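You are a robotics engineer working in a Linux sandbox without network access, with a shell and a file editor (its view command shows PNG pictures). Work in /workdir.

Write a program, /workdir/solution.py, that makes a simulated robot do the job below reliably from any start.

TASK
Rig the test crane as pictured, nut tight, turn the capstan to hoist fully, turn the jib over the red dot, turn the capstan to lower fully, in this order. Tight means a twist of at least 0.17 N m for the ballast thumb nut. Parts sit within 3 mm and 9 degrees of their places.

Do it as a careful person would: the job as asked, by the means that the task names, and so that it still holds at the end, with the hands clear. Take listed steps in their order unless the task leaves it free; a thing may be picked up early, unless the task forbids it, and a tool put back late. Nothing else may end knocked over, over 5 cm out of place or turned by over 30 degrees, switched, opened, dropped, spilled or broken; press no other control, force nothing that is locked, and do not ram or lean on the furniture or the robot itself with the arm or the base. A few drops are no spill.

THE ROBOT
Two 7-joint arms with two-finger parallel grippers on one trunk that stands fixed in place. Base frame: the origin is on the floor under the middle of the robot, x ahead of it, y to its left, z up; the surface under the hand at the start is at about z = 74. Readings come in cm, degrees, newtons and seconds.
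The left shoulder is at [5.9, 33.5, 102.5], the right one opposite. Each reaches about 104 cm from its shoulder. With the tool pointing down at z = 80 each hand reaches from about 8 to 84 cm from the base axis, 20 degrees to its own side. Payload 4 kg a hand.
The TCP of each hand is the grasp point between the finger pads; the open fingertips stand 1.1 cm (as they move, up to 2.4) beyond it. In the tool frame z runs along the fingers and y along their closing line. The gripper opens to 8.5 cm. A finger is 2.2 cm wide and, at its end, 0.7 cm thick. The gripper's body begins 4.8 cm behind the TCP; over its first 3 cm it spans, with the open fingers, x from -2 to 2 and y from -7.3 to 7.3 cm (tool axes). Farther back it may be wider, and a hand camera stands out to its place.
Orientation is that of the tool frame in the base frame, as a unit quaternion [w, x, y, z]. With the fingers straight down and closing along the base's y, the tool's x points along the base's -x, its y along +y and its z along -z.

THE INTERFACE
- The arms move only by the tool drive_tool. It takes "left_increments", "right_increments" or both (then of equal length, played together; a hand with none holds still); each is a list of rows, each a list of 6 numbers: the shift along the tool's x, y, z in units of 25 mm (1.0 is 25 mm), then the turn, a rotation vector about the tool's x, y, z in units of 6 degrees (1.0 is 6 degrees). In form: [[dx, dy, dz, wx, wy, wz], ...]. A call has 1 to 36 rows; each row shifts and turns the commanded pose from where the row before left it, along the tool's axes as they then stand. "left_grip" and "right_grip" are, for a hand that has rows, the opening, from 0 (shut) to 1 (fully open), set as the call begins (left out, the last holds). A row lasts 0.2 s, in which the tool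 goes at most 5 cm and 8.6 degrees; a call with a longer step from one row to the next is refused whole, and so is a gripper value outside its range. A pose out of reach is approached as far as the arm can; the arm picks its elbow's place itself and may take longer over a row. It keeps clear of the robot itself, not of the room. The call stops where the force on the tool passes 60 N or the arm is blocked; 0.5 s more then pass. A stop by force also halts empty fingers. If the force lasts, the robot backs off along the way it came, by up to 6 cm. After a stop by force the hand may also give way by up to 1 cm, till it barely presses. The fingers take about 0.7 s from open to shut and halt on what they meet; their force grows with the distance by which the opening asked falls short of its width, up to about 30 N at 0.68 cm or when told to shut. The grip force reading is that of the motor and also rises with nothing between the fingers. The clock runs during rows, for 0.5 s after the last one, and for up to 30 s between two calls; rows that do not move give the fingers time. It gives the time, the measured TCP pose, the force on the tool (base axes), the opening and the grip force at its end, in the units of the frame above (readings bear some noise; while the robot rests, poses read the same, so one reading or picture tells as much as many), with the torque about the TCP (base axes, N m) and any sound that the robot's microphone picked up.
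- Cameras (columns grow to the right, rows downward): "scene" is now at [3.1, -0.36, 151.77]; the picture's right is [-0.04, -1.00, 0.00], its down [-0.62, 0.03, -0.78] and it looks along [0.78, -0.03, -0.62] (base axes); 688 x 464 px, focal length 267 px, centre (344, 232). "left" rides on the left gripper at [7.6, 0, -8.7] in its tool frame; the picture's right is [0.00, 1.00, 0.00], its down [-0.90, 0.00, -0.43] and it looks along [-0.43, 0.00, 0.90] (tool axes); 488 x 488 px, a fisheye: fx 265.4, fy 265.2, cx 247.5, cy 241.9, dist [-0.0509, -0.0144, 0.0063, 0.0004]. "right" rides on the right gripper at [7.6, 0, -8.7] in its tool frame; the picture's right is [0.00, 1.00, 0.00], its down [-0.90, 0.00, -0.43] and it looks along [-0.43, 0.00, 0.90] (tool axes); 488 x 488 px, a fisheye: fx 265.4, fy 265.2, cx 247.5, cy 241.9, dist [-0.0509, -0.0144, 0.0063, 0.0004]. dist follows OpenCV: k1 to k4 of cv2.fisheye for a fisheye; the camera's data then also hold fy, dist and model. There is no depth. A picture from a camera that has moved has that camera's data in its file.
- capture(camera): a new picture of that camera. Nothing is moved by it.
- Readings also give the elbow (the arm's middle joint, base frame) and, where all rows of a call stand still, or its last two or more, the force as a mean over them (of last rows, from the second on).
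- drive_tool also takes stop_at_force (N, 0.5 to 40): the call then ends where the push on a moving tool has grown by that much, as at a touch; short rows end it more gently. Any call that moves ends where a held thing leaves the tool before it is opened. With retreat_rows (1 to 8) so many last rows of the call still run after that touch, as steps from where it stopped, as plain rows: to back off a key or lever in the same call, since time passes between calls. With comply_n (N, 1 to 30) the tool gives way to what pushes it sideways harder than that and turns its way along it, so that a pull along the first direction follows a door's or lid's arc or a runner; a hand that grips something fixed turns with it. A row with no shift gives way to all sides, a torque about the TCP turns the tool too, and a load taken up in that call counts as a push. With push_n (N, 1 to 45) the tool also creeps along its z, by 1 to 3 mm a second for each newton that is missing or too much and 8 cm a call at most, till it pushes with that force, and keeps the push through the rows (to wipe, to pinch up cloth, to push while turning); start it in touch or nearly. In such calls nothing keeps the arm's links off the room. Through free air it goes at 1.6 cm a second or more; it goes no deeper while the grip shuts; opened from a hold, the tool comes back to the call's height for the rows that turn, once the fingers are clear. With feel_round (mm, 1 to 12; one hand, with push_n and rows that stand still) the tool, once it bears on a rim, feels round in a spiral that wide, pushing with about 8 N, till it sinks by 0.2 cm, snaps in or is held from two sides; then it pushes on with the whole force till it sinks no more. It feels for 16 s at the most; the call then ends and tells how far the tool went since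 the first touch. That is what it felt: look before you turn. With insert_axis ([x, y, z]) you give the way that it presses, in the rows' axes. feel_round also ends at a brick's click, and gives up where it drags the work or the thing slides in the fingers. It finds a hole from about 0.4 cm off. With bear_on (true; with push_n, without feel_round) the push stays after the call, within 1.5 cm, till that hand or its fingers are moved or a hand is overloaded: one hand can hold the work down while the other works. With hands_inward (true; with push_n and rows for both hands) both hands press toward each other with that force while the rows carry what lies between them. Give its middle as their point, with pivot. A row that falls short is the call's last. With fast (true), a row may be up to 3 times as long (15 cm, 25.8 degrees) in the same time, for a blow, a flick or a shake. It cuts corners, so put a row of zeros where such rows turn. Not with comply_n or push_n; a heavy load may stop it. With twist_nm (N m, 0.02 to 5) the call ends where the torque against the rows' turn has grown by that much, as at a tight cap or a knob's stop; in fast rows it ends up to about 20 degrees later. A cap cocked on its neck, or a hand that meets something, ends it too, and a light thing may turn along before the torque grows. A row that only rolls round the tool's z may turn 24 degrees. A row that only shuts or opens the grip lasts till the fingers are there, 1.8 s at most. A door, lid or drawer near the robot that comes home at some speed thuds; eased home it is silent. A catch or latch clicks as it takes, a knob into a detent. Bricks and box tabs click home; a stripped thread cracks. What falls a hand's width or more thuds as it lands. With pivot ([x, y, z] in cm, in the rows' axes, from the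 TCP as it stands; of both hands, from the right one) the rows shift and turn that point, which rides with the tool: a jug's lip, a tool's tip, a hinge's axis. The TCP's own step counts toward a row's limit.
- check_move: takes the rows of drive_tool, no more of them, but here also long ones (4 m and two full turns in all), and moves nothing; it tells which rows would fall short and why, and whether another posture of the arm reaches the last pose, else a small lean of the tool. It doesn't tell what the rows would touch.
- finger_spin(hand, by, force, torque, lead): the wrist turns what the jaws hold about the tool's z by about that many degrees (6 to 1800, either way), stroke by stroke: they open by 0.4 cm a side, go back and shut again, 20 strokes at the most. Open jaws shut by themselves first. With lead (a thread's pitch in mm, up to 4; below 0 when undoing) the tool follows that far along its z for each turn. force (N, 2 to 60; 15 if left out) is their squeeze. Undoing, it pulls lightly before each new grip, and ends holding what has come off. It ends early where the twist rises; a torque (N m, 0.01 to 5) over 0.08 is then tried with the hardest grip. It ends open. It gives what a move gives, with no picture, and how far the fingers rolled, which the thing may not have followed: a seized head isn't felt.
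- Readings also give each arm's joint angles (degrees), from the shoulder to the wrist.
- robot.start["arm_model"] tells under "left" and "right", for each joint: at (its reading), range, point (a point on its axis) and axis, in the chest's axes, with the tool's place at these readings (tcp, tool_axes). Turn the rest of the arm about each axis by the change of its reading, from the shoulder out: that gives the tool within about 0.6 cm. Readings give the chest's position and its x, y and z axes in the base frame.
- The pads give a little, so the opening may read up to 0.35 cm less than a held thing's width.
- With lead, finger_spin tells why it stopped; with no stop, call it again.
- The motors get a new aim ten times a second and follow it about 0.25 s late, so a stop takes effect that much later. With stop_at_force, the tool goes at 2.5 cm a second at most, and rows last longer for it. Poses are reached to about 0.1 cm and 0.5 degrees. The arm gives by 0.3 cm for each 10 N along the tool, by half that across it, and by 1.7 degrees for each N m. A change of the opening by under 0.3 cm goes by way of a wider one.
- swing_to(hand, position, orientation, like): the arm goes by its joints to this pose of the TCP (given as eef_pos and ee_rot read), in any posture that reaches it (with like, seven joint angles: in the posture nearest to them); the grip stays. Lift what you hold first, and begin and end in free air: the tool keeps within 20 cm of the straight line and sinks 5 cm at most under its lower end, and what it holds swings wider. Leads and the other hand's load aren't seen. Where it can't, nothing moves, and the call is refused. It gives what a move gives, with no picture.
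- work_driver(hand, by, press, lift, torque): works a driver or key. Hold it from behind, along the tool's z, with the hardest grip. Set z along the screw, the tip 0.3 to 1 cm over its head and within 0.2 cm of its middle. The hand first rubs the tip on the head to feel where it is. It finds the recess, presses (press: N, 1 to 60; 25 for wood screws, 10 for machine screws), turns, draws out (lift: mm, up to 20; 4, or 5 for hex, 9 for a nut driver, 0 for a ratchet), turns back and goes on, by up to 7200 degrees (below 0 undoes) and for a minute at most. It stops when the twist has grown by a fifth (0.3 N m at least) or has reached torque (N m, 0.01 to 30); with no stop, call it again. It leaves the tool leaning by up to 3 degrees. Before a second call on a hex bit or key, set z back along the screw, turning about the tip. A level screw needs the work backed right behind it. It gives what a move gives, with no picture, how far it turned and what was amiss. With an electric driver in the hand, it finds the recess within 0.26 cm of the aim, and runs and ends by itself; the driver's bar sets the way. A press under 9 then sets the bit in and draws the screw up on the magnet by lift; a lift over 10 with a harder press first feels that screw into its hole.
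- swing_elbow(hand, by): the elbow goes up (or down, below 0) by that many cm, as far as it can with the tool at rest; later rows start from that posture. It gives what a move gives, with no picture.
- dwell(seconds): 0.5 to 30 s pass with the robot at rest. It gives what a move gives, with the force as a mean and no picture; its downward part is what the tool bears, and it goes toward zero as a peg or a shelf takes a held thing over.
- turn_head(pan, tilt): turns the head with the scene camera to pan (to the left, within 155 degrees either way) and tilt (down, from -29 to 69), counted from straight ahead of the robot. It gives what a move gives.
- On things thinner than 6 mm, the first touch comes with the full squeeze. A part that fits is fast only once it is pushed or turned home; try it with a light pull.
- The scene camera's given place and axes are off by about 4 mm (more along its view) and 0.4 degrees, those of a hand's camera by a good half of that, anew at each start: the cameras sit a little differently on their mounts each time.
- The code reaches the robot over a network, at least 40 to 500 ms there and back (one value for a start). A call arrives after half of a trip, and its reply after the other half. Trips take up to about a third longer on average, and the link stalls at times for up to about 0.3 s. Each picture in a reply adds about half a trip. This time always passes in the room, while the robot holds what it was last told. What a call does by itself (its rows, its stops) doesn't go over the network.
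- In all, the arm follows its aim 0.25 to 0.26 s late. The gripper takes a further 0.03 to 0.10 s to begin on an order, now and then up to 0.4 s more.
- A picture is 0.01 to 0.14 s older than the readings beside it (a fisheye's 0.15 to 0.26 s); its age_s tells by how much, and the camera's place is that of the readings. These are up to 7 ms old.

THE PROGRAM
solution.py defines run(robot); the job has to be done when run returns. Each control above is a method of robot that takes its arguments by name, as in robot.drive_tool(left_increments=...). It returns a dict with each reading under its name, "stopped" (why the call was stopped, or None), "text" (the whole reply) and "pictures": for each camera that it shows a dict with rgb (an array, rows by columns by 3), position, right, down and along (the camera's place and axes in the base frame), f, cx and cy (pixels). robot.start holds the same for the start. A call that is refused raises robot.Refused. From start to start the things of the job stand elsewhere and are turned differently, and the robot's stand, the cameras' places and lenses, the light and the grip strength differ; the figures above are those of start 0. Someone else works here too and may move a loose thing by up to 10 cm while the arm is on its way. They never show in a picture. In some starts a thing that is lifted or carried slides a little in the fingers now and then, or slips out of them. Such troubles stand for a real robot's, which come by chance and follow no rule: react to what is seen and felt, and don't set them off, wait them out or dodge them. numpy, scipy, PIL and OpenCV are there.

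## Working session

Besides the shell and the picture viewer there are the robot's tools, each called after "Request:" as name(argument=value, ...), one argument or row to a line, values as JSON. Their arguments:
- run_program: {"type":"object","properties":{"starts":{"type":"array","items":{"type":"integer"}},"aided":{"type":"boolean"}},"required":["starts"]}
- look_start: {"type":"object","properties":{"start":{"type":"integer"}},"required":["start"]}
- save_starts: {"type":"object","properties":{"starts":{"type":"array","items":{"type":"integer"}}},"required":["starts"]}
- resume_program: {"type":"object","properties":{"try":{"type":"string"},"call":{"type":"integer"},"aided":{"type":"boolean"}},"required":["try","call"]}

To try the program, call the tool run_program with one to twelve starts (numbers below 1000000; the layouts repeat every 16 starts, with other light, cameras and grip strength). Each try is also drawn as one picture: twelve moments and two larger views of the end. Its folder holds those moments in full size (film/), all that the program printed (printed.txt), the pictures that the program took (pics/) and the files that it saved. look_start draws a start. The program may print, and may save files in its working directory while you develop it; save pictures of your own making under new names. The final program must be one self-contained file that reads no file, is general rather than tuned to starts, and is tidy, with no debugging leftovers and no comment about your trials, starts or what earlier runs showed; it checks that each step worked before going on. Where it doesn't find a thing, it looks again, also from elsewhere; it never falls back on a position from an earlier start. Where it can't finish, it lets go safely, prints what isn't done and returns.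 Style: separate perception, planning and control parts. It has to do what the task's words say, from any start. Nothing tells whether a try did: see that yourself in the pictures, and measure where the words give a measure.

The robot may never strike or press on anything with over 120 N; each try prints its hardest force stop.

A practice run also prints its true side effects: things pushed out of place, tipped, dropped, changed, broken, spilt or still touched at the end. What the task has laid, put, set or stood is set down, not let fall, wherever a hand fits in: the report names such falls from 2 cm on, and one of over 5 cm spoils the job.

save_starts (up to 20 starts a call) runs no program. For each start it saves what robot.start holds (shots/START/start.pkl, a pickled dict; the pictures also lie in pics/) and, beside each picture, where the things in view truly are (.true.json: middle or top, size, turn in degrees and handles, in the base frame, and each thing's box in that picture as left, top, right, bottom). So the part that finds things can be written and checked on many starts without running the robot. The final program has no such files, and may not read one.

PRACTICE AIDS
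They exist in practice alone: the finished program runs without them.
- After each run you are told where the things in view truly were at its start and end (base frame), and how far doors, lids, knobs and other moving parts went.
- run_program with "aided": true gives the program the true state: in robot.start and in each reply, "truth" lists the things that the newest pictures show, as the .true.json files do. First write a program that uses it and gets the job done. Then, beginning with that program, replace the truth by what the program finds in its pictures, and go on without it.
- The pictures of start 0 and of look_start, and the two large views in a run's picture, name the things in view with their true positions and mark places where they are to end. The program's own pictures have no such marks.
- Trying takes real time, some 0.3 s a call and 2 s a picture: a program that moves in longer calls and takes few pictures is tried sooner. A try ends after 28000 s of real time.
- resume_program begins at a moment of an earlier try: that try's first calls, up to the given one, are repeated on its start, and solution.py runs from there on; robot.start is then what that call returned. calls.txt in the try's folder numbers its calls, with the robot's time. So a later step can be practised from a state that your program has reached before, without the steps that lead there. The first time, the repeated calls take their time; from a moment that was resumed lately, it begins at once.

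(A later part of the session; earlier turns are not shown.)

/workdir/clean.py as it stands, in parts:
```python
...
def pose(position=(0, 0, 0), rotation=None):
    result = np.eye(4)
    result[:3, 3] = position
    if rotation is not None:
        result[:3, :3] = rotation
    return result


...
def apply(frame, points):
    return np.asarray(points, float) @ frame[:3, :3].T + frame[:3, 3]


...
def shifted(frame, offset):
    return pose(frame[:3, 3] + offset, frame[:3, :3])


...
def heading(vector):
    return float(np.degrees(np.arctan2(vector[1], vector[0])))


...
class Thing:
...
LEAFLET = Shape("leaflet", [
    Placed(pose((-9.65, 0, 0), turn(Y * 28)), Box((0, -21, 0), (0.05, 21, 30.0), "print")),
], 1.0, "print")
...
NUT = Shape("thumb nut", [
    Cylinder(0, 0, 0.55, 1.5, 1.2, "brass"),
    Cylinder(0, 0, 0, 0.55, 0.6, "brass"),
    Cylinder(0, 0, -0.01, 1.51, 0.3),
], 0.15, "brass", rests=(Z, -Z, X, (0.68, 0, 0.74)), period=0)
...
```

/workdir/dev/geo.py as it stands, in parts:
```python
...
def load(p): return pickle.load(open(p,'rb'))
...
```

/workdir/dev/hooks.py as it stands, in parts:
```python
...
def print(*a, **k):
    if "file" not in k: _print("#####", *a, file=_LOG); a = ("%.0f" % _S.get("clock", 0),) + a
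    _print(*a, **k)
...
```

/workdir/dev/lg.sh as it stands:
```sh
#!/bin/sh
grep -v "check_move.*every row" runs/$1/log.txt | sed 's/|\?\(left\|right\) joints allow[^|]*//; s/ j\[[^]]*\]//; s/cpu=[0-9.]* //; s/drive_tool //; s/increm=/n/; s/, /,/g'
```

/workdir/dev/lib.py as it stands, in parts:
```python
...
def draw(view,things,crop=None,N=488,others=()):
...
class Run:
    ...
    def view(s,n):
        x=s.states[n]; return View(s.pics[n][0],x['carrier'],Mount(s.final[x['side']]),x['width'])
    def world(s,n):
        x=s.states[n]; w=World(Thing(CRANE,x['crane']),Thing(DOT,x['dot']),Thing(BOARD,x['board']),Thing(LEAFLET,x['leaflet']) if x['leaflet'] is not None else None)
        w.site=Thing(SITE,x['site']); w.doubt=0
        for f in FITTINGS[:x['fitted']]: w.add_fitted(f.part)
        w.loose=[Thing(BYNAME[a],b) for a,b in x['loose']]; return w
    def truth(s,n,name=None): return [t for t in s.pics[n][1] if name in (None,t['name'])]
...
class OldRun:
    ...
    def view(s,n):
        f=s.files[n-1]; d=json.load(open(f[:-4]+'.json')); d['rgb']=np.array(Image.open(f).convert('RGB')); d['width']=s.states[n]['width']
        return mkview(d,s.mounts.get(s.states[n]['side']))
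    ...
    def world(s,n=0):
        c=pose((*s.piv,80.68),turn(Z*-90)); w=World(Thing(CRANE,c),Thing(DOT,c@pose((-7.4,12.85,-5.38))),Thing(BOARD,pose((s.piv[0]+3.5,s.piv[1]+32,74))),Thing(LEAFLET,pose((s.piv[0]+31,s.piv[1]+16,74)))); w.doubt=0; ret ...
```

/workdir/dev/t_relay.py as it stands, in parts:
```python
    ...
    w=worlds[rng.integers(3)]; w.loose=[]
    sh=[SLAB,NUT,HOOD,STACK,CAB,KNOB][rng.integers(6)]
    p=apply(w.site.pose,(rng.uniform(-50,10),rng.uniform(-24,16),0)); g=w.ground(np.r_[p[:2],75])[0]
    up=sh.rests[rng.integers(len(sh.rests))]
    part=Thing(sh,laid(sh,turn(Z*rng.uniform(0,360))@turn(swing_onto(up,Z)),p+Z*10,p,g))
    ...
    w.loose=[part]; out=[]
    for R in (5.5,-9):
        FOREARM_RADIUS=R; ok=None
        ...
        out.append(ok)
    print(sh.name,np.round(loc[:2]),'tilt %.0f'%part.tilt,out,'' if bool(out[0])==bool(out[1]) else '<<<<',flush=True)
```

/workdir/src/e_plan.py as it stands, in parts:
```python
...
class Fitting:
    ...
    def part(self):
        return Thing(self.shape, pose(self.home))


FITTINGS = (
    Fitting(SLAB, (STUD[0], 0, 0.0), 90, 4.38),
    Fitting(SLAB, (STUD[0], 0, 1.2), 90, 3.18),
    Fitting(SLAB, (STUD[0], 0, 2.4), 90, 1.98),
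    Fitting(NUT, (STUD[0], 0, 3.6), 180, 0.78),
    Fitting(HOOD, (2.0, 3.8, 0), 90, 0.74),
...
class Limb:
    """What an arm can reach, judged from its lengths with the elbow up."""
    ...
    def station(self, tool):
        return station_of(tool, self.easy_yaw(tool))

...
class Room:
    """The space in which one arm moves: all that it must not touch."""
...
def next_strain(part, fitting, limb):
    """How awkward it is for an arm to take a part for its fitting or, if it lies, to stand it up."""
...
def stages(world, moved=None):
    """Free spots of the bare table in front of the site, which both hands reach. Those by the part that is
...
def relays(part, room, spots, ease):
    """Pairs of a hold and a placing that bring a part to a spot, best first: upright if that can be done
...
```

```bash
cd /workdir && export OMP_NUM_THREADS=1 OPENBLAS_NUM_THREADS=1 && sed -e 's/sh=\[SLAB,NUT,HOOD,STACK,CAB,KNOB\]\[rng.integers(6)\]/sh=STACK/' -e 's/up=sh.rests\[rng.integers(len(sh.rests))\]/up=X/' -e 's/for R in (5.5,-9)/for R in (5.5,)/' -e "s/,out,'' if bool(out\[0\])==bool(out\[1\]) else '<<<<'/,out,np.round(part.middle,1),round(heading(part.pose[:3,2])),np.round(apply(inverse(w.board.pose),part.middle),1)/" dev/t_relay.py > dev/tmp.py && (python3 dev/tmp.py 1 150 > /tmp/r1.txt 2>&1 &  python3 dev/tmp.py 2 150 > /tmp/r2.txt 2>&1; wait); cat /tmp/r1.txt /tmp/r2.txt | wc -l; grep -h "None" /tmp/r1.txt /tmp/r2.txt; tail -5 /tmp/r1.txt
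```

```text
290
exhaust stack [  0. -13.] tilt 90 [None] [ 50.1 -16.   74.6] -103 [-15.9 -30.5   0.6]
exhaust stack [-0. 11.] tilt 90 [None] [ 68.1 -18.5  75.9] 58 [  7.1 -32.9   1.9]
exhaust stack [-18.   0.] tilt 90 [None] [64.5  1.1 74.6] -168 [ -1.5 -13.4   0.6]
exhaust stack [-20.  -3.] tilt 90 [None] [57.8  3.1 74.6] -8 [ -8.2 -11.4   0.6]
exhaust stack [ -7. -11.] tilt 90 [None] [ 50.7 -11.9  74.6] 70 [-15.3 -26.4   0.6]
exhaust stack [-18.  12.] tilt 90 [None] [73.9 -1.3 74.6] 84 [  7.9 -15.9   0.6]
exhaust stack [ 6. 12.] tilt 90 [None] [ 69.2 -25.2  75.9] 77 [  8.2 -39.6   1.9]
exhaust stack [-36.   5.] tilt 90 [None] [61.1 18.7 75.2] -6 [0.1 4.2 1.2]
exhaust stack [-30. -11.] tilt 90 [None] [51.8 11.1 74.6] 106 [-14.2  -3.4   0.6]
exhaust stack [-9. 10.] tilt 90 [None] [71.5 -9.5 75.9] 52 [  5.6 -24.    1.9]
exhaust stack [-45.  -5.] tilt 90 [None] [51.2 26.5 74.6] 32 [-9.8 12.   0.6]
exhaust stack [-19.   3.] tilt 90 [None] [64.1  1.5 74.6] -2 [ -1.9 -13.    0.6]
exhaust stack [-25.   2.] tilt 90 [None] [61.4  6.4 75.2] 156 [ 0.4 -8.1  1.2]
exhaust stack [-22. -12.] tilt 90 [None] [47.1  3.4 74.6] 135 [-13.9 -11.1   0.6]
exhaust stack [ 8. 10.] tilt 90 [None] [ 70.7 -25.6  75.9] 6 [  4.7 -40.1   1.9]
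exhaust stack [-19. -11.] tilt 90 [None] [53.   1.2 74.6] 180 [-13.  -13.3   0.6]
exhaust stack [-44.  -3.] tilt 90 [None] [61.7 26.3 74.6] 179 [-4.3 11.8  0.6]
exhaust stack [-5.  9.] tilt 90 [None] [ 67.3 -14.1  75.9] 117 [  6.3 -28.5   1.9]
exhaust stack [-1. -9.] tilt 90 [None] [ 53.8 -14.5  75.9] -108 [-12.2 -29.    1.9]
exhaust stack [-40.   3.] tilt 90 [None] [62.2 21.9 75.2] 143 [1.2 7.4 1.2]
exhaust stack [-4. 11.] tilt 90 [None] [ 71.5 -13.4  75.9] -11 [  5.5 -27.8   1.9]
exhaust stack [ -4. -13.] tilt 90 [None] [ 50.1 -14.5  74.6] 99 [-15.9 -29.    0.6]
exhaust stack [-18.   3.] tilt 90 [None] [60.  -1.3 74.6] 59 [ -1.  -15.7   0.6]
exhaust stack [ 6. 10.] tilt 90 [None] [ 73.3 -22.2  75.9] -127 [  7.3 -36.7   1.9]
exhaust stack [  9. -12.] tilt 90 [None] [ 45.7 -25.2  74.6] -109 [-15.3 -39.6   0.6]
exhaust stack [-36.   7.] tilt 90 [(0, 1.4, 20, 20, 1.4)] [64.1 17.3 75.2] 74 [3.1 2.8 1.2]
exhaust stack [-45. -11.] tilt 90 [(0, 1.0, 10, 10, 1.8)] [50.8 26.  74.6] 79 [-15.2  11.5   0.6]
exhaust stack [-48. -23.] tilt 90 [(0, 2.7, 50, 40, 0.7)] [41.4 30.9 74.6] -164 [-24.6  16.4   0.6]
exhaust stack [-30. -11.] tilt 90 [None] [51.8 11.1 74.6] 106 [-14.2  -3.4   0.6]
exhaust stack [-31.   6.] tilt 90 [(1, 0.0, 0, 0, 2.2)] [66.9 14.6 75.2] -47 [0.9 0.1 1.2]
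```

```bash
cd /workdir && export OMP_NUM_THREADS=1 OPENBLAS_NUM_THREADS=1 && for p in "0 9" "3 12" "5 14" "7 15"; do for n in $p; do (python3 dev/mock.py $n 2>&1 | grep -v "Now " | tr '\n' ' '; echo " <- $n") & done; wait; done; python3 - <<'E'
import json,glob
for n in range(16):
    T={}
    for f in glob.glob('/workdir/shots/%d/pics/*.true.json'%n):
        for t in json.load(open(f))['things']: T[t['name'],tuple(t['centre'])]=t
    print(n,[(t['name'],t['tilt']) for t in T.values() if t.get('tilt',0)>0 and 'leaf' not in t['name'] and 'sheet' not in t['name']])
E
```

```text
8 parts 640 The crane is rigged and tested. 642 calls 616 pics 115 cpu 39 over 0  <- 0
8 parts 651 The crane is rigged and tested. 653 calls 643 pics 120 cpu 44 over 0  <- 9
8 parts 655 The crane is rigged and tested. 658 calls 626 pics 116 cpu 41 over 0  <- 12
8 parts 644 The crane is rigged and tested. 647 calls 618 pics 116 cpu 40 over 0  <- 3
8 parts 609 The crane is rigged and tested. 611 calls 606 pics 116 cpu 35 over 32  <- 5
8 parts 685 The crane is rigged and tested. 688 calls 647 pics 120 cpu 42 over 0  <- 14
8 parts 248 Setback: neither hand can get at the thumb nut. 271 Setback: neither hand can get at the thumb nut. 293 Setback: neither hand can get at the thumb nut. 316 Setback: neither hand can get at the thumb nut. 338 Setback: neither hand can get at the thumb nut. 360 Setback: neither hand can get at the thumb nut. 383 Setback: neither hand can get at the thumb nut. 405 Setback: neither hand can get at the thumb nut. 405 Setback: neither hand can get at the thumb nut. 418 Setback: the right hand didn't get a proper hold of the thumb nut. 432 Setback: the right hand didn't get a proper hold of the thumb nut. 445 Setback: the right hand didn't get a proper hold of the thumb nut.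 458 Setback: the right hand didn't get a proper hold of the thumb nut. 472 Setback: the right hand didn't get a proper hold of the thumb nut. 472 Not done: fitting the thumb nut and all after it, since the right hand didn't get a proper hold of the thumb nut. 475 calls 462 pics 89 cpu 30 over 0  <- 7
8 parts 676 The crane is rigged and tested. 679 calls 648 pics 120 cpu 44 over 0  <- 15
0 [('ballast slab', 10)]
1 []
2 [('ballast slab', 13), ('ballast slab', 10)]
3 []
4 []
5 []
6 []
7 [('ballast thumb nut', 90), ('crane cab', 89), ('capstan knob', 17)]
8 [('crane cab', 89), ('capstan knob', 20)]
9 [('ballast slab', 9), ('ballast slab', 6), ('crane cab', 12)]
10 [('ballast slab', 19), ('engine hood', 17), ('capstan knob', 21)]
11 [('capstan knob', 15)]
12 [('ballast slab', 9), ('ballast slab', 9), ('ballast slab', 7)]
13 [('ballast slab', 10)]
14 []
15 []
```

```bash
cd /workdir && export OMP_NUM_THREADS=1 OPENBLAS_NUM_THREADS=1 && grep -n "thumb nut" /tmp/mock7/log.txt | head -8; grep -n "Now fitting the thumb" -A45 /tmp/mock7/log.txt | cut -c1-170 | head -70; sh dev/lg.sh 014_start103 > /tmp/l.txt; grep -n "Now fitting the thumb" -A32 /tmp/l.txt | cut -c1-170
```

```text
238:##### Now fitting the thumb nut.
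263:##### Setback: neither hand can get at the thumb nut.
285:##### Setback: neither hand can get at the thumb nut.
307:##### Setback: neither hand can get at the thumb nut.
329:##### Setback: neither hand can get at the thumb nut.
351:##### Setback: neither hand can get at the thumb nut.
373:##### Setback: neither hand can get at the thumb nut.
395:##### Setback: neither hand can get at the thumb nut.
238:##### Now fitting the thumb nut.
239-225 t=222.8 cpu=0.0 park>go>way>can_follow check_move r increm=3 every row is in reach
240-226 t=226.0 cpu=0.0 use>park>go>travel drive_tool r increm=13 -> [34.0, -42.0, 104.0, 0.0, 0.0, -0.0] F[0.0, 0.0, 0.0] M[-0.02, 0.0, 0.0] w1.00 j[-5, 19, -40, 84, 12,
241-227 t=226.0 cpu=0.0 use>park>reset_posture>swing swing_to r positi=[34.0, -42.0, 104.0] -> [34.0, -42.0, 104.0, 0.0, -0.0, 0.0] F[0.0, 0.0, 0.0] M[-0.02, 0.0, 0.0] w1
242-228 t=226.0 cpu=0.1 inspect>views>way>can_follow check_move l increm=3 every row is in reach
243-229 t=229.2 cpu=0.0 fetch>inspect>views>travel drive_tool l increm=13 grip=0.12 -> [74.48, 15.71, 82.84, -4.73, -14.24, 11.63] F[0.0, 0.0, 0.0] M[-0.01, 0.03, 0.01] w
244-230 t=229.2 cpu=0.0 inspect>views>_look>look capture l  PIC 48
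245-231 t=229.2 cpu=0.1 inspect>views>way>can_follow check_move l increm=2 every row is in reach
246-232 t=231.6 cpu=0.0 fetch>inspect>views>travel drive_tool l increm=9 grip=0.12 -> [71.42, 6.5, 82.84, -4.73, -14.24, -48.37] F[0.0, 0.0, 0.0] M[-0.01, 0.03, 0.01] w1.
247-233 t=231.6 cpu=0.0 inspect>views>_look>look capture l  PIC 49
248-234 t=231.6 cpu=0.1 park>go>way>can_follow check_move l increm=3 every row is in reach
249-235 t=235.0 cpu=0.0 use>park>go>travel drive_tool l increm=14 -> [34.0, 42.0, 104.0, 0.0, -0.0, 0.0] F[0.0, 0.0, 0.0] M[-0.01, 0.03, 0.01] w1.00 j[-5, 20, -30, 83, 9,
250-236 t=235.0 cpu=0.0 use>park>reset_posture>swing swing_to l positi=[34.0, 42.0, 104.0] -> [34.0, 42.0, 104.0, 0.0, -0.0, -0.0] F[0.0, 0.0, 0.0] M[-0.01, 0.03, 0.01] w
251-237 t=235.0 cpu=0.3 inspect>views>way>can_follow check_move r increm=5 short
252-238 t=235.0 cpu=0.2 inspect>views>way>can_follow check_move r increm=7 short
253-239 t=235.0 cpu=0.2 inspect>views>way>can_follow check_move r increm=6 every row is in reach
254-240 t=240.0 cpu=0.0 fetch>inspect>views>travel drive_tool r increm=22 grip=0.12 -> [75.96, 0.95, 90.34, 7.46, -13.01, -0.19] F[0.0, 0.0, 0.0] M[-0.02, 0.0, 0.0] w1.00
255-241 t=241.2 cpu=0.0 fetch>inspect>views>travel drive_tool r increm=3 -> [75.96, 0.95, 82.84, 7.46, -13.01, -0.19] F[0.0, 0.0, 0.0] M[-0.02, 0.0, 0.0] w1.00 j[-5, 19, 
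256-242 t=241.2 cpu=0.0 inspect>views>_look>look capture r  PIC 50
257-243 t=241.2 cpu=0.1 inspect>views>way>can_follow check_move r increm=3 every row is in reach
258-244 t=244.4 cpu=0.0 fetch>inspect>views>travel drive_tool r increm=13 grip=0.12 -> [71.26, 5.76, 82.39, 7.46, -13.01, 89.81] F[0.0, 0.0, 0.0] M[-0.02, 0.0, 0.0] w1.00
259-245 t=244.4 cpu=0.0 inspect>views>_look>look capture r  PIC 51
260-246 t=244.4 cpu=0.3 park>go>way>can_follow check_move r increm=5 every row is in reach
261-247 t=248.4 cpu=0.0 fetch>park>go>travel drive_tool r increm=17 -> [34.0, -42.0, 104.0, -0.0, 0.0, 0.0] F[0.0, 0.0, 0.0] M[-0.02, 0.0, 0.0] w1.00 j[-5, 19, -40, 84, 1
262-248 t=248.4 cpu=0.0 fetch>park>reset_posture>swing swing_to r positi=[34.0, -42.0, 104.0] -> [34.0, -42.0, 104.0, 0.0, -0.0, 0.0] F[0.0, 0.0, 0.0] M[-0.02, 0.0, 0.0] 
263-##### Setback: neither hand can get at the thumb nut.
264-249 t=248.4 cpu=0.1 inspect>views>way>can_follow check_move l increm=3 every row is in reach
265-250 t=251.6 cpu=0.0 fetch>inspect>views>travel drive_tool l increm=13 grip=0.12 -> [74.48, 15.71, 82.84, -4.73, -14.24, 11.63] F[0.0, 0.0, 0.0] M[-0.01, 0.03, 0.01] w
266-251 t=251.6 cpu=0.0 inspect>views>_look>look capture l  PIC 52
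267-252 t=251.6 cpu=0.1 inspect>views>way>can_follow check_move l increm=2 every row is in reach
268-253 t=254.0 cpu=0.0 fetch>inspect>views>travel drive_tool l increm=9 grip=0.12 -> [71.42, 6.5, 82.84, -4.73, -14.24, -48.37] F[0.0, 0.0, 0.0] M[-0.01, 0.03, 0.01] w1.
269-254 t=254.0 cpu=0.0 inspect>views>_look>look capture l  PIC 53
270-255 t=254.0 cpu=0.1 park>go>way>can_follow check_move l increm=3 every row is in reach
271-256 t=257.4 cpu=0.0 use>park>go>travel drive_tool l increm=14 -> [34.0, 42.0, 104.0, 0.0, -0.0, 0.0] F[0.0, 0.0, 0.0] M[-0.01, 0.03, 0.01] w1.00 j[-5, 20, -30, 83, 9,
272-257 t=257.4 cpu=0.0 use>park>reset_posture>swing swing_to l positi=[34.0, 42.0, 104.0] -> [34.0, 42.0, 104.0, 0.0, -0.0, -0.0] F[0.0, 0.0, 0.0] M[-0.01, 0.03, 0.01] w
273-258 t=257.4 cpu=0.3 inspect>views>way>can_follow check_move r increm=5 short
274-259 t=257.4 cpu=0.2 inspect>views>way>can_follow check_move r increm=7 short
275-260 t=257.4 cpu=0.2 inspect>views>way>can_follow check_move r increm=6 every row is in reach
276-261 t=262.4 cpu=0.0 fetch>inspect>views>travel drive_tool r increm=22 grip=0.12 -> [75.96, 0.95, 90.34, 7.46, -13.01, -0.19] F[0.0, 0.0, 0.0] M[-0.02, 0.0, 0.0] w1.00
277-262 t=263.6 cpu=0.0 fetch>inspect>views>travel drive_tool r increm=3 -> [75.96, 0.95, 82.84, 7.46, -13.01, -0.19] F[0.0, 0.0, 0.0] M[-0.02, 0.0, 0.0] w1.00 j[-5, 19, 
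278-263 t=263.6 cpu=0.0 inspect>views>_look>look capture r  PIC 54
279-264 t=263.6 cpu=0.1 inspect>views>way>can_follow check_move r increm=3 every row is in reach
280-265 t=266.8 cpu=0.0 fetch>inspect>views>travel drive_tool r increm=13 grip=0.12 -> [71.26, 5.76, 82.39, 7.46, -13.01, 89.81] F[0.0, 0.0, 0.0] M[-0.02, 0.0, 0.0] w1.00
281-266 t=266.8 cpu=0.0 inspect>views>_look>look capture r  PIC 55
282-267 t=266.8 cpu=0.3 park>go>way>can_follow check_move r increm=5 every row is in reach
283-268 t=270.8 cpu=0.0 fetch>park>go>travel drive_tool r increm=17 -> [34.0, -42.0, 104.0, -0.0, 0.0, 0.0] F[0.0, 0.0, 0.0] M[-0.02, 0.0, 0.0] w1.00 j[-5, 19, -40, 84, 1
345:##### Now fitting the thumb nut.
346-314 t=429.1 use>park>go>travel r n13 -> [34.08,-41.86,104.19,-0.23,0.23,0.11] F[0.0,0.1,-1.2] M[-0.04,0.02,0.01] w1.05 
347-315 t=430.1 use>park>go>travel r n2 -> [33.94,-42.06,103.99,-0.11,0.23,-0.0] F[0.3,0.9,-0.6] M[0.01,-0.02,0.0] w1.05 
348-317 t=433.7 fetch>inspect>views>travel l n13 grip=0.12 -> [75.04,15.51,82.82,-4.81,-14.23,11.47] F[0.4,-0.3,-0.5] M[0.01,-0.02,0.0] w1.05 
349-318 t=433.7 inspect>views>_look>look capture l  PIC 57
350-320 t=436.8 fetch>inspect>views>travel l n9 grip=0.12 -> [72.04,6.43,82.86,-4.72,-14.38,-48.58] F[-0.1,-1.5,-0.4] M[0.02,-0.03,-0.02] w1.05 
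351-321 t=436.8 inspect>views>_look>look capture l  PIC 58
352-   * recognise thumb nut [79.96,8.86,75.27] yaw 151.2 tilt 90.0 ERR [0.06,0.06,0.07] tyaw 73.0 ttilt 90 score 7.0 col 0.95 rim 0.52 shown 1.00
353-323 t=441.2 fetch>relay>pick>travel l n6 grip=0.54 -> [78.33,9.48,82.29,-5.48,-19.09,-16.69] F[-0.6,0.2,0.7] M[0.0,-0.02,-0.01] w4.57 
354-324 t=442.2 fetch>relay>pick>travel l n2 -> [78.28,9.29,80.69,-5.96,-19.15,-16.7] F[0.2,-0.4,0.3] M[0.02,0.01,-0.01] w4.57 
355-325 t=442.2 relay>pick>_look>look capture l  PIC 59
356-   * judge thumb nut [79.9,8.79,75.27] yaw 159.7 tilt 89.9 ERR [-0.0,-0.01,0.07] tyaw 73.0 ttilt 90 score 2.8 col 0.93 rim 0.42 shown 1.00
357-326 t=443.6 fetch>relay>pick>settle l n2 -> [78.69,9.25,79.82,-6.07,-19.14,-16.7] F[-0.2,-0.9,-0.1] M[0.0,-0.04,-0.01] w4.57 
358-327 t=445.8 fetch>relay>pick>feel l n8 stop_a=4.0 -> [79.52,8.9,76.94,-5.77,-19.17,-16.93] F[-0.3,1.2,0.1] M[-0.03,0.02,0.02] w4.57 
359-328 t=447.0 relay>pick>grip>set_fingers l n1 grip=0.0 -> [79.5,8.91,76.93,-5.77,-19.17,-16.93] F[0.3,-0.2,-0.3] M[0.01,0.01,0.03] w2.36 
360-330 t=451.7 relay>set_down>go>travel l n19 -> [43.73,-0.13,82.92,-16.97,10.29,-120.05] F[0.8,0.0,-0.7] M[-0.01,-0.01,0.01] w2.36 
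361-331 t=452.7 relay>set_down>go>travel l n2 -> [43.68,-0.15,79.41,-17.55,9.71,-120.15] F[-0.4,-0.4,-0.4] M[-0.01,-0.01,0.01] w2.36 
362-332 t=456.3 fetch>relay>set_down>feel l n21 stop_a=3.0 -> [43.83,-0.19,76.93,-17.51,9.86,-120.15] F[-0.7,0.9,-0.4] M[0.02,0.03,0.02] w2.36 |stopped in row 15 (left ha
363-333 t=457.3 relay>set_down>release>set_fingers l n1 grip=0.45 -> [43.84,-0.19,76.93,-17.51,9.86,-120.15] F[0.5,0.4,0.1] M[-0.04,-0.01,-0.03] w3.88 
364-334 t=458.8 fetch>relay>set_down>withdraw l n4 -> [44.58,1.17,81.17,-17.21,10.02,-120.05] F[-0.7,1.1,0.0] M[0.03,-0.01,0.0] w3.88 
365-336 t=463.5 use>park>go>travel l n20 -> [34.02,42.06,104.05,-0.23,-0.12,0.46] F[0.4,0.7,0.9] M[0.0,-0.01,-0.02] w3.88 
366-338 t=466.6 fetch>inspect>views>travel r n11 grip=0.12 -> [43.01,-7.55,84.62,-0.11,-0.01,11.02] F[0.3,-0.1,-0.2] M[0.01,-0.04,0.0] w1.05 
367-339 t=466.6 inspect>views>_look>look capture r  PIC 60
368-341 t=468.8 fetch>inspect>views>travel r n4 grip=0.12 -> [40.34,5.63,84.57,-0.11,-0.01,11.48] F[-1.0,-0.8,0.2] M[0.01,-0.01,0.01] w1.05 
369-342 t=468.8 inspect>views>_look>look capture r  PIC 61
370-   * recognise thumb nut [43.69,-0.51,75.29] yaw -129.8 tilt 90.0 ERR [0.09,-0.01,0.09] tyaw -30.0 ttilt 90 score 6.7 col 0.85 rim 0.49 shown 1.00
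371-344 t=476.4 fetch>relay>pick>travel r n21 grip=0.54 -> [41.72,-3.98,82.68,35.29,-19.93,-119.6] F[0.0,0.0,0.8] M[0.0,-0.01,-0.01] w4.56 
372-345 t=477.4 fetch>relay>pick>travel r n2 -> [41.64,-4.01,79.73,34.7,-19.48,-119.72] F[1.2,0.3,-0.2] M[-0.01,-0.01,-0.01] w4.56 
373-346 t=477.4 relay>pick>_look>look capture r  PIC 62
374-   * judge thumb nut [43.54,-0.63,75.26] yaw -123.7 tilt 90.0 ERR [-0.06,-0.13,0.06] tyaw -30.0 ttilt 90 score 6.5 col 0.94 rim 0.88 shown 1.00
375-347 t=478.8 fetch>relay>pick>settle r n2 -> [42.08,-3.42,79.09,34.66,-20.01,-119.56] F[-0.2,0.0,-0.1] M[0.0,0.02,0.0] w4.56 
376-348 t=481.1 fetch>relay>pick>feel r n8 stop_a=4.0 -> [42.9,-1.75,76.74,34.58,-20.13,-120.0] F[0.4,-0.3,0.2] M[0.01,-0.02,-0.02] w4.56 
377-349 t=482.3 relay>pick>grip>set_fingers r n1 grip=0.0 -> [42.88,-1.73,76.73,34.58,-20.13,-120.0] F[0.2,0.3,-0.9] M[0.01,-0.03,-0.01] w2.35 
```

```bash
cd /workdir && export OMP_NUM_THREADS=1 OPENBLAS_NUM_THREADS=1 && cat > dev/tmp.py <<'E'
from lib import *
limbs=[Limb(np.array([5.9,-33.5,102.5])),Limb(np.array([5.9,33.5,102.5]))]
r=Run('014_start103'); w=r.world(59)
print('leaflet',w.leaflet.pose[:3,3],heading(w.leaflet.pose[:3,0]),'crane',w.crane.pose[:3,3],'foot',apply(w.leaflet.pose,(-9.65,0,0)))
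print([t for t in r.truth(58) if 'nut' in t['name'] or 'leaf' in t['name'] or 'sheet' in t['name']])
w=r.world(58); part=[p for p in w.loose if p.shape is NUT][0]; print(part.middle,part.tilt,heading(part.pose[:3,2]))
L0=w.leaflet
for dx in (1,0,-1,-2):
  w.leaflet=Thing(LEAFLET,shifted(L0.pose,X*dx))
  for R in (5.5,-9):
    FOREARM_RADIUS=R
    for k,l in enumerate(limbs):
        room=Room(w,l,[],part)
        plans=list(relays(part,room,stages(w,part),lambda q:next_strain(q,FITTINGS[3],limbs[0])))
        print(dx,R,k,len(plans),[np.round(p[0].station[3:]).tolist() for p in plans[:4]])
v=r.view(57); Image.fromarray(np.hstack([draw(r.view(n),[L0,part]) for n in (57,58,59)])).save('pics/a.png')
E
python3 dev/tmp.py
```

```text
leaflet [95.1703723   5.74721855 74.00441131] 0.08479974996544067 crane [ 62.52835921 -12.53325574  80.68702661] foot [85.52038287  5.73293622 74.00443801]
[{'name': 'ballast thumb nut', 'centre': [79.9, 8.8, 75.2], 'size': [2.4, 2.4, 1.5], 'yaw': 73.0, 'tilt': 90, 'foot_top_z': [73.7, 76.7]}, {'name': 'leaflet', 'centre': [94.8, 5.7, 87.3], 'size': [42.0, 19.3, 26.5], 'yaw': -90.0, 'tilt': 0, 'foot_top_z': [74.0, 100.5]}]
[80.4665063   8.65367889 75.22201617] 89.96836396637138 162.63214404526929
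1 5.5 0 4 [[-18.0, -57.0, -17.0], [-15.0, -48.0, -17.0], [-15.0, -48.0, -17.0], [-18.0, -57.0, -17.0]]
1 5.5 1 11 [[-18.0, -57.0, -17.0], [-15.0, -48.0, -17.0], [-9.0, -29.0, -197.0], [-12.0, -38.0, -197.0]]
1 -9 0 4 [[-18.0, -57.0, -17.0], [-15.0, -48.0, -17.0], [-15.0, -48.0, -17.0], [-18.0, -57.0, -17.0]]
1 -9 1 11 [[-18.0, -57.0, -17.0], [-15.0, -48.0, -17.0], [-9.0, -29.0, -197.0], [-12.0, -38.0, -197.0]]
0 5.5 0 4 [[-18.0, -57.0, -17.0], [-15.0, -48.0, -17.0], [-15.0, -48.0, -17.0], [-18.0, -57.0, -17.0]]
0 5.5 1 11 [[-18.0, -57.0, -17.0], [-15.0, -48.0, -17.0], [-9.0, -29.0, -197.0], [-12.0, -38.0, -197.0]]
0 -9 0 4 [[-18.0, -57.0, -17.0], [-15.0, -48.0, -17.0], [-15.0, -48.0, -17.0], [-18.0, -57.0, -17.0]]
0 -9 1 11 [[-18.0, -57.0, -17.0], [-15.0, -48.0, -17.0], [-9.0, -29.0, -197.0], [-12.0, -38.0, -197.0]]
-1 5.5 0 4 [[-18.0, -57.0, -17.0], [-15.0, -48.0, -17.0], [-15.0, -48.0, -17.0], [-18.0, -57.0, -17.0]]
-1 5.5 1 11 [[-18.0, -57.0, -17.0], [-15.0, -48.0, -17.0], [-9.0, -29.0, -197.0], [-12.0, -38.0, -197.0]]
-1 -9 0 4 [[-18.0, -57.0, -17.0], [-15.0, -48.0, -17.0], [-15.0, -48.0, -17.0], [-18.0, -57.0, -17.0]]
-1 -9 1 11 [[-18.0, -57.0, -17.0], [-15.0, -48.0, -17.0], [-9.0, -29.0, -197.0], [-12.0, -38.0, -197.0]]
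-2 5.5 0 4 [[-18.0, -57.0, -17.0], [-15.0, -48.0, -17.0], [-15.0, -48.0, -17.0], [-18.0, -57.0, -17.0]]
-2 5.5 1 11 [[-18.0, -57.0, -17.0], [-15.0, -48.0, -17.0], [-9.0, -29.0, -197.0], [-12.0, -38.0, -197.0]]
-2 -9 0 4 [[-18.0, -57.0, -17.0], [-15.0, -48.0, -17.0], [-15.0, -48.0, -17.0], [-18.0, -57.0, -17.0]]
-2 -9 1 11 [[-18.0, -57.0, -17.0], [-15.0, -48.0, -17.0], [-9.0, -29.0, -197.0], [-12.0, -38.0, -197.0]]
```

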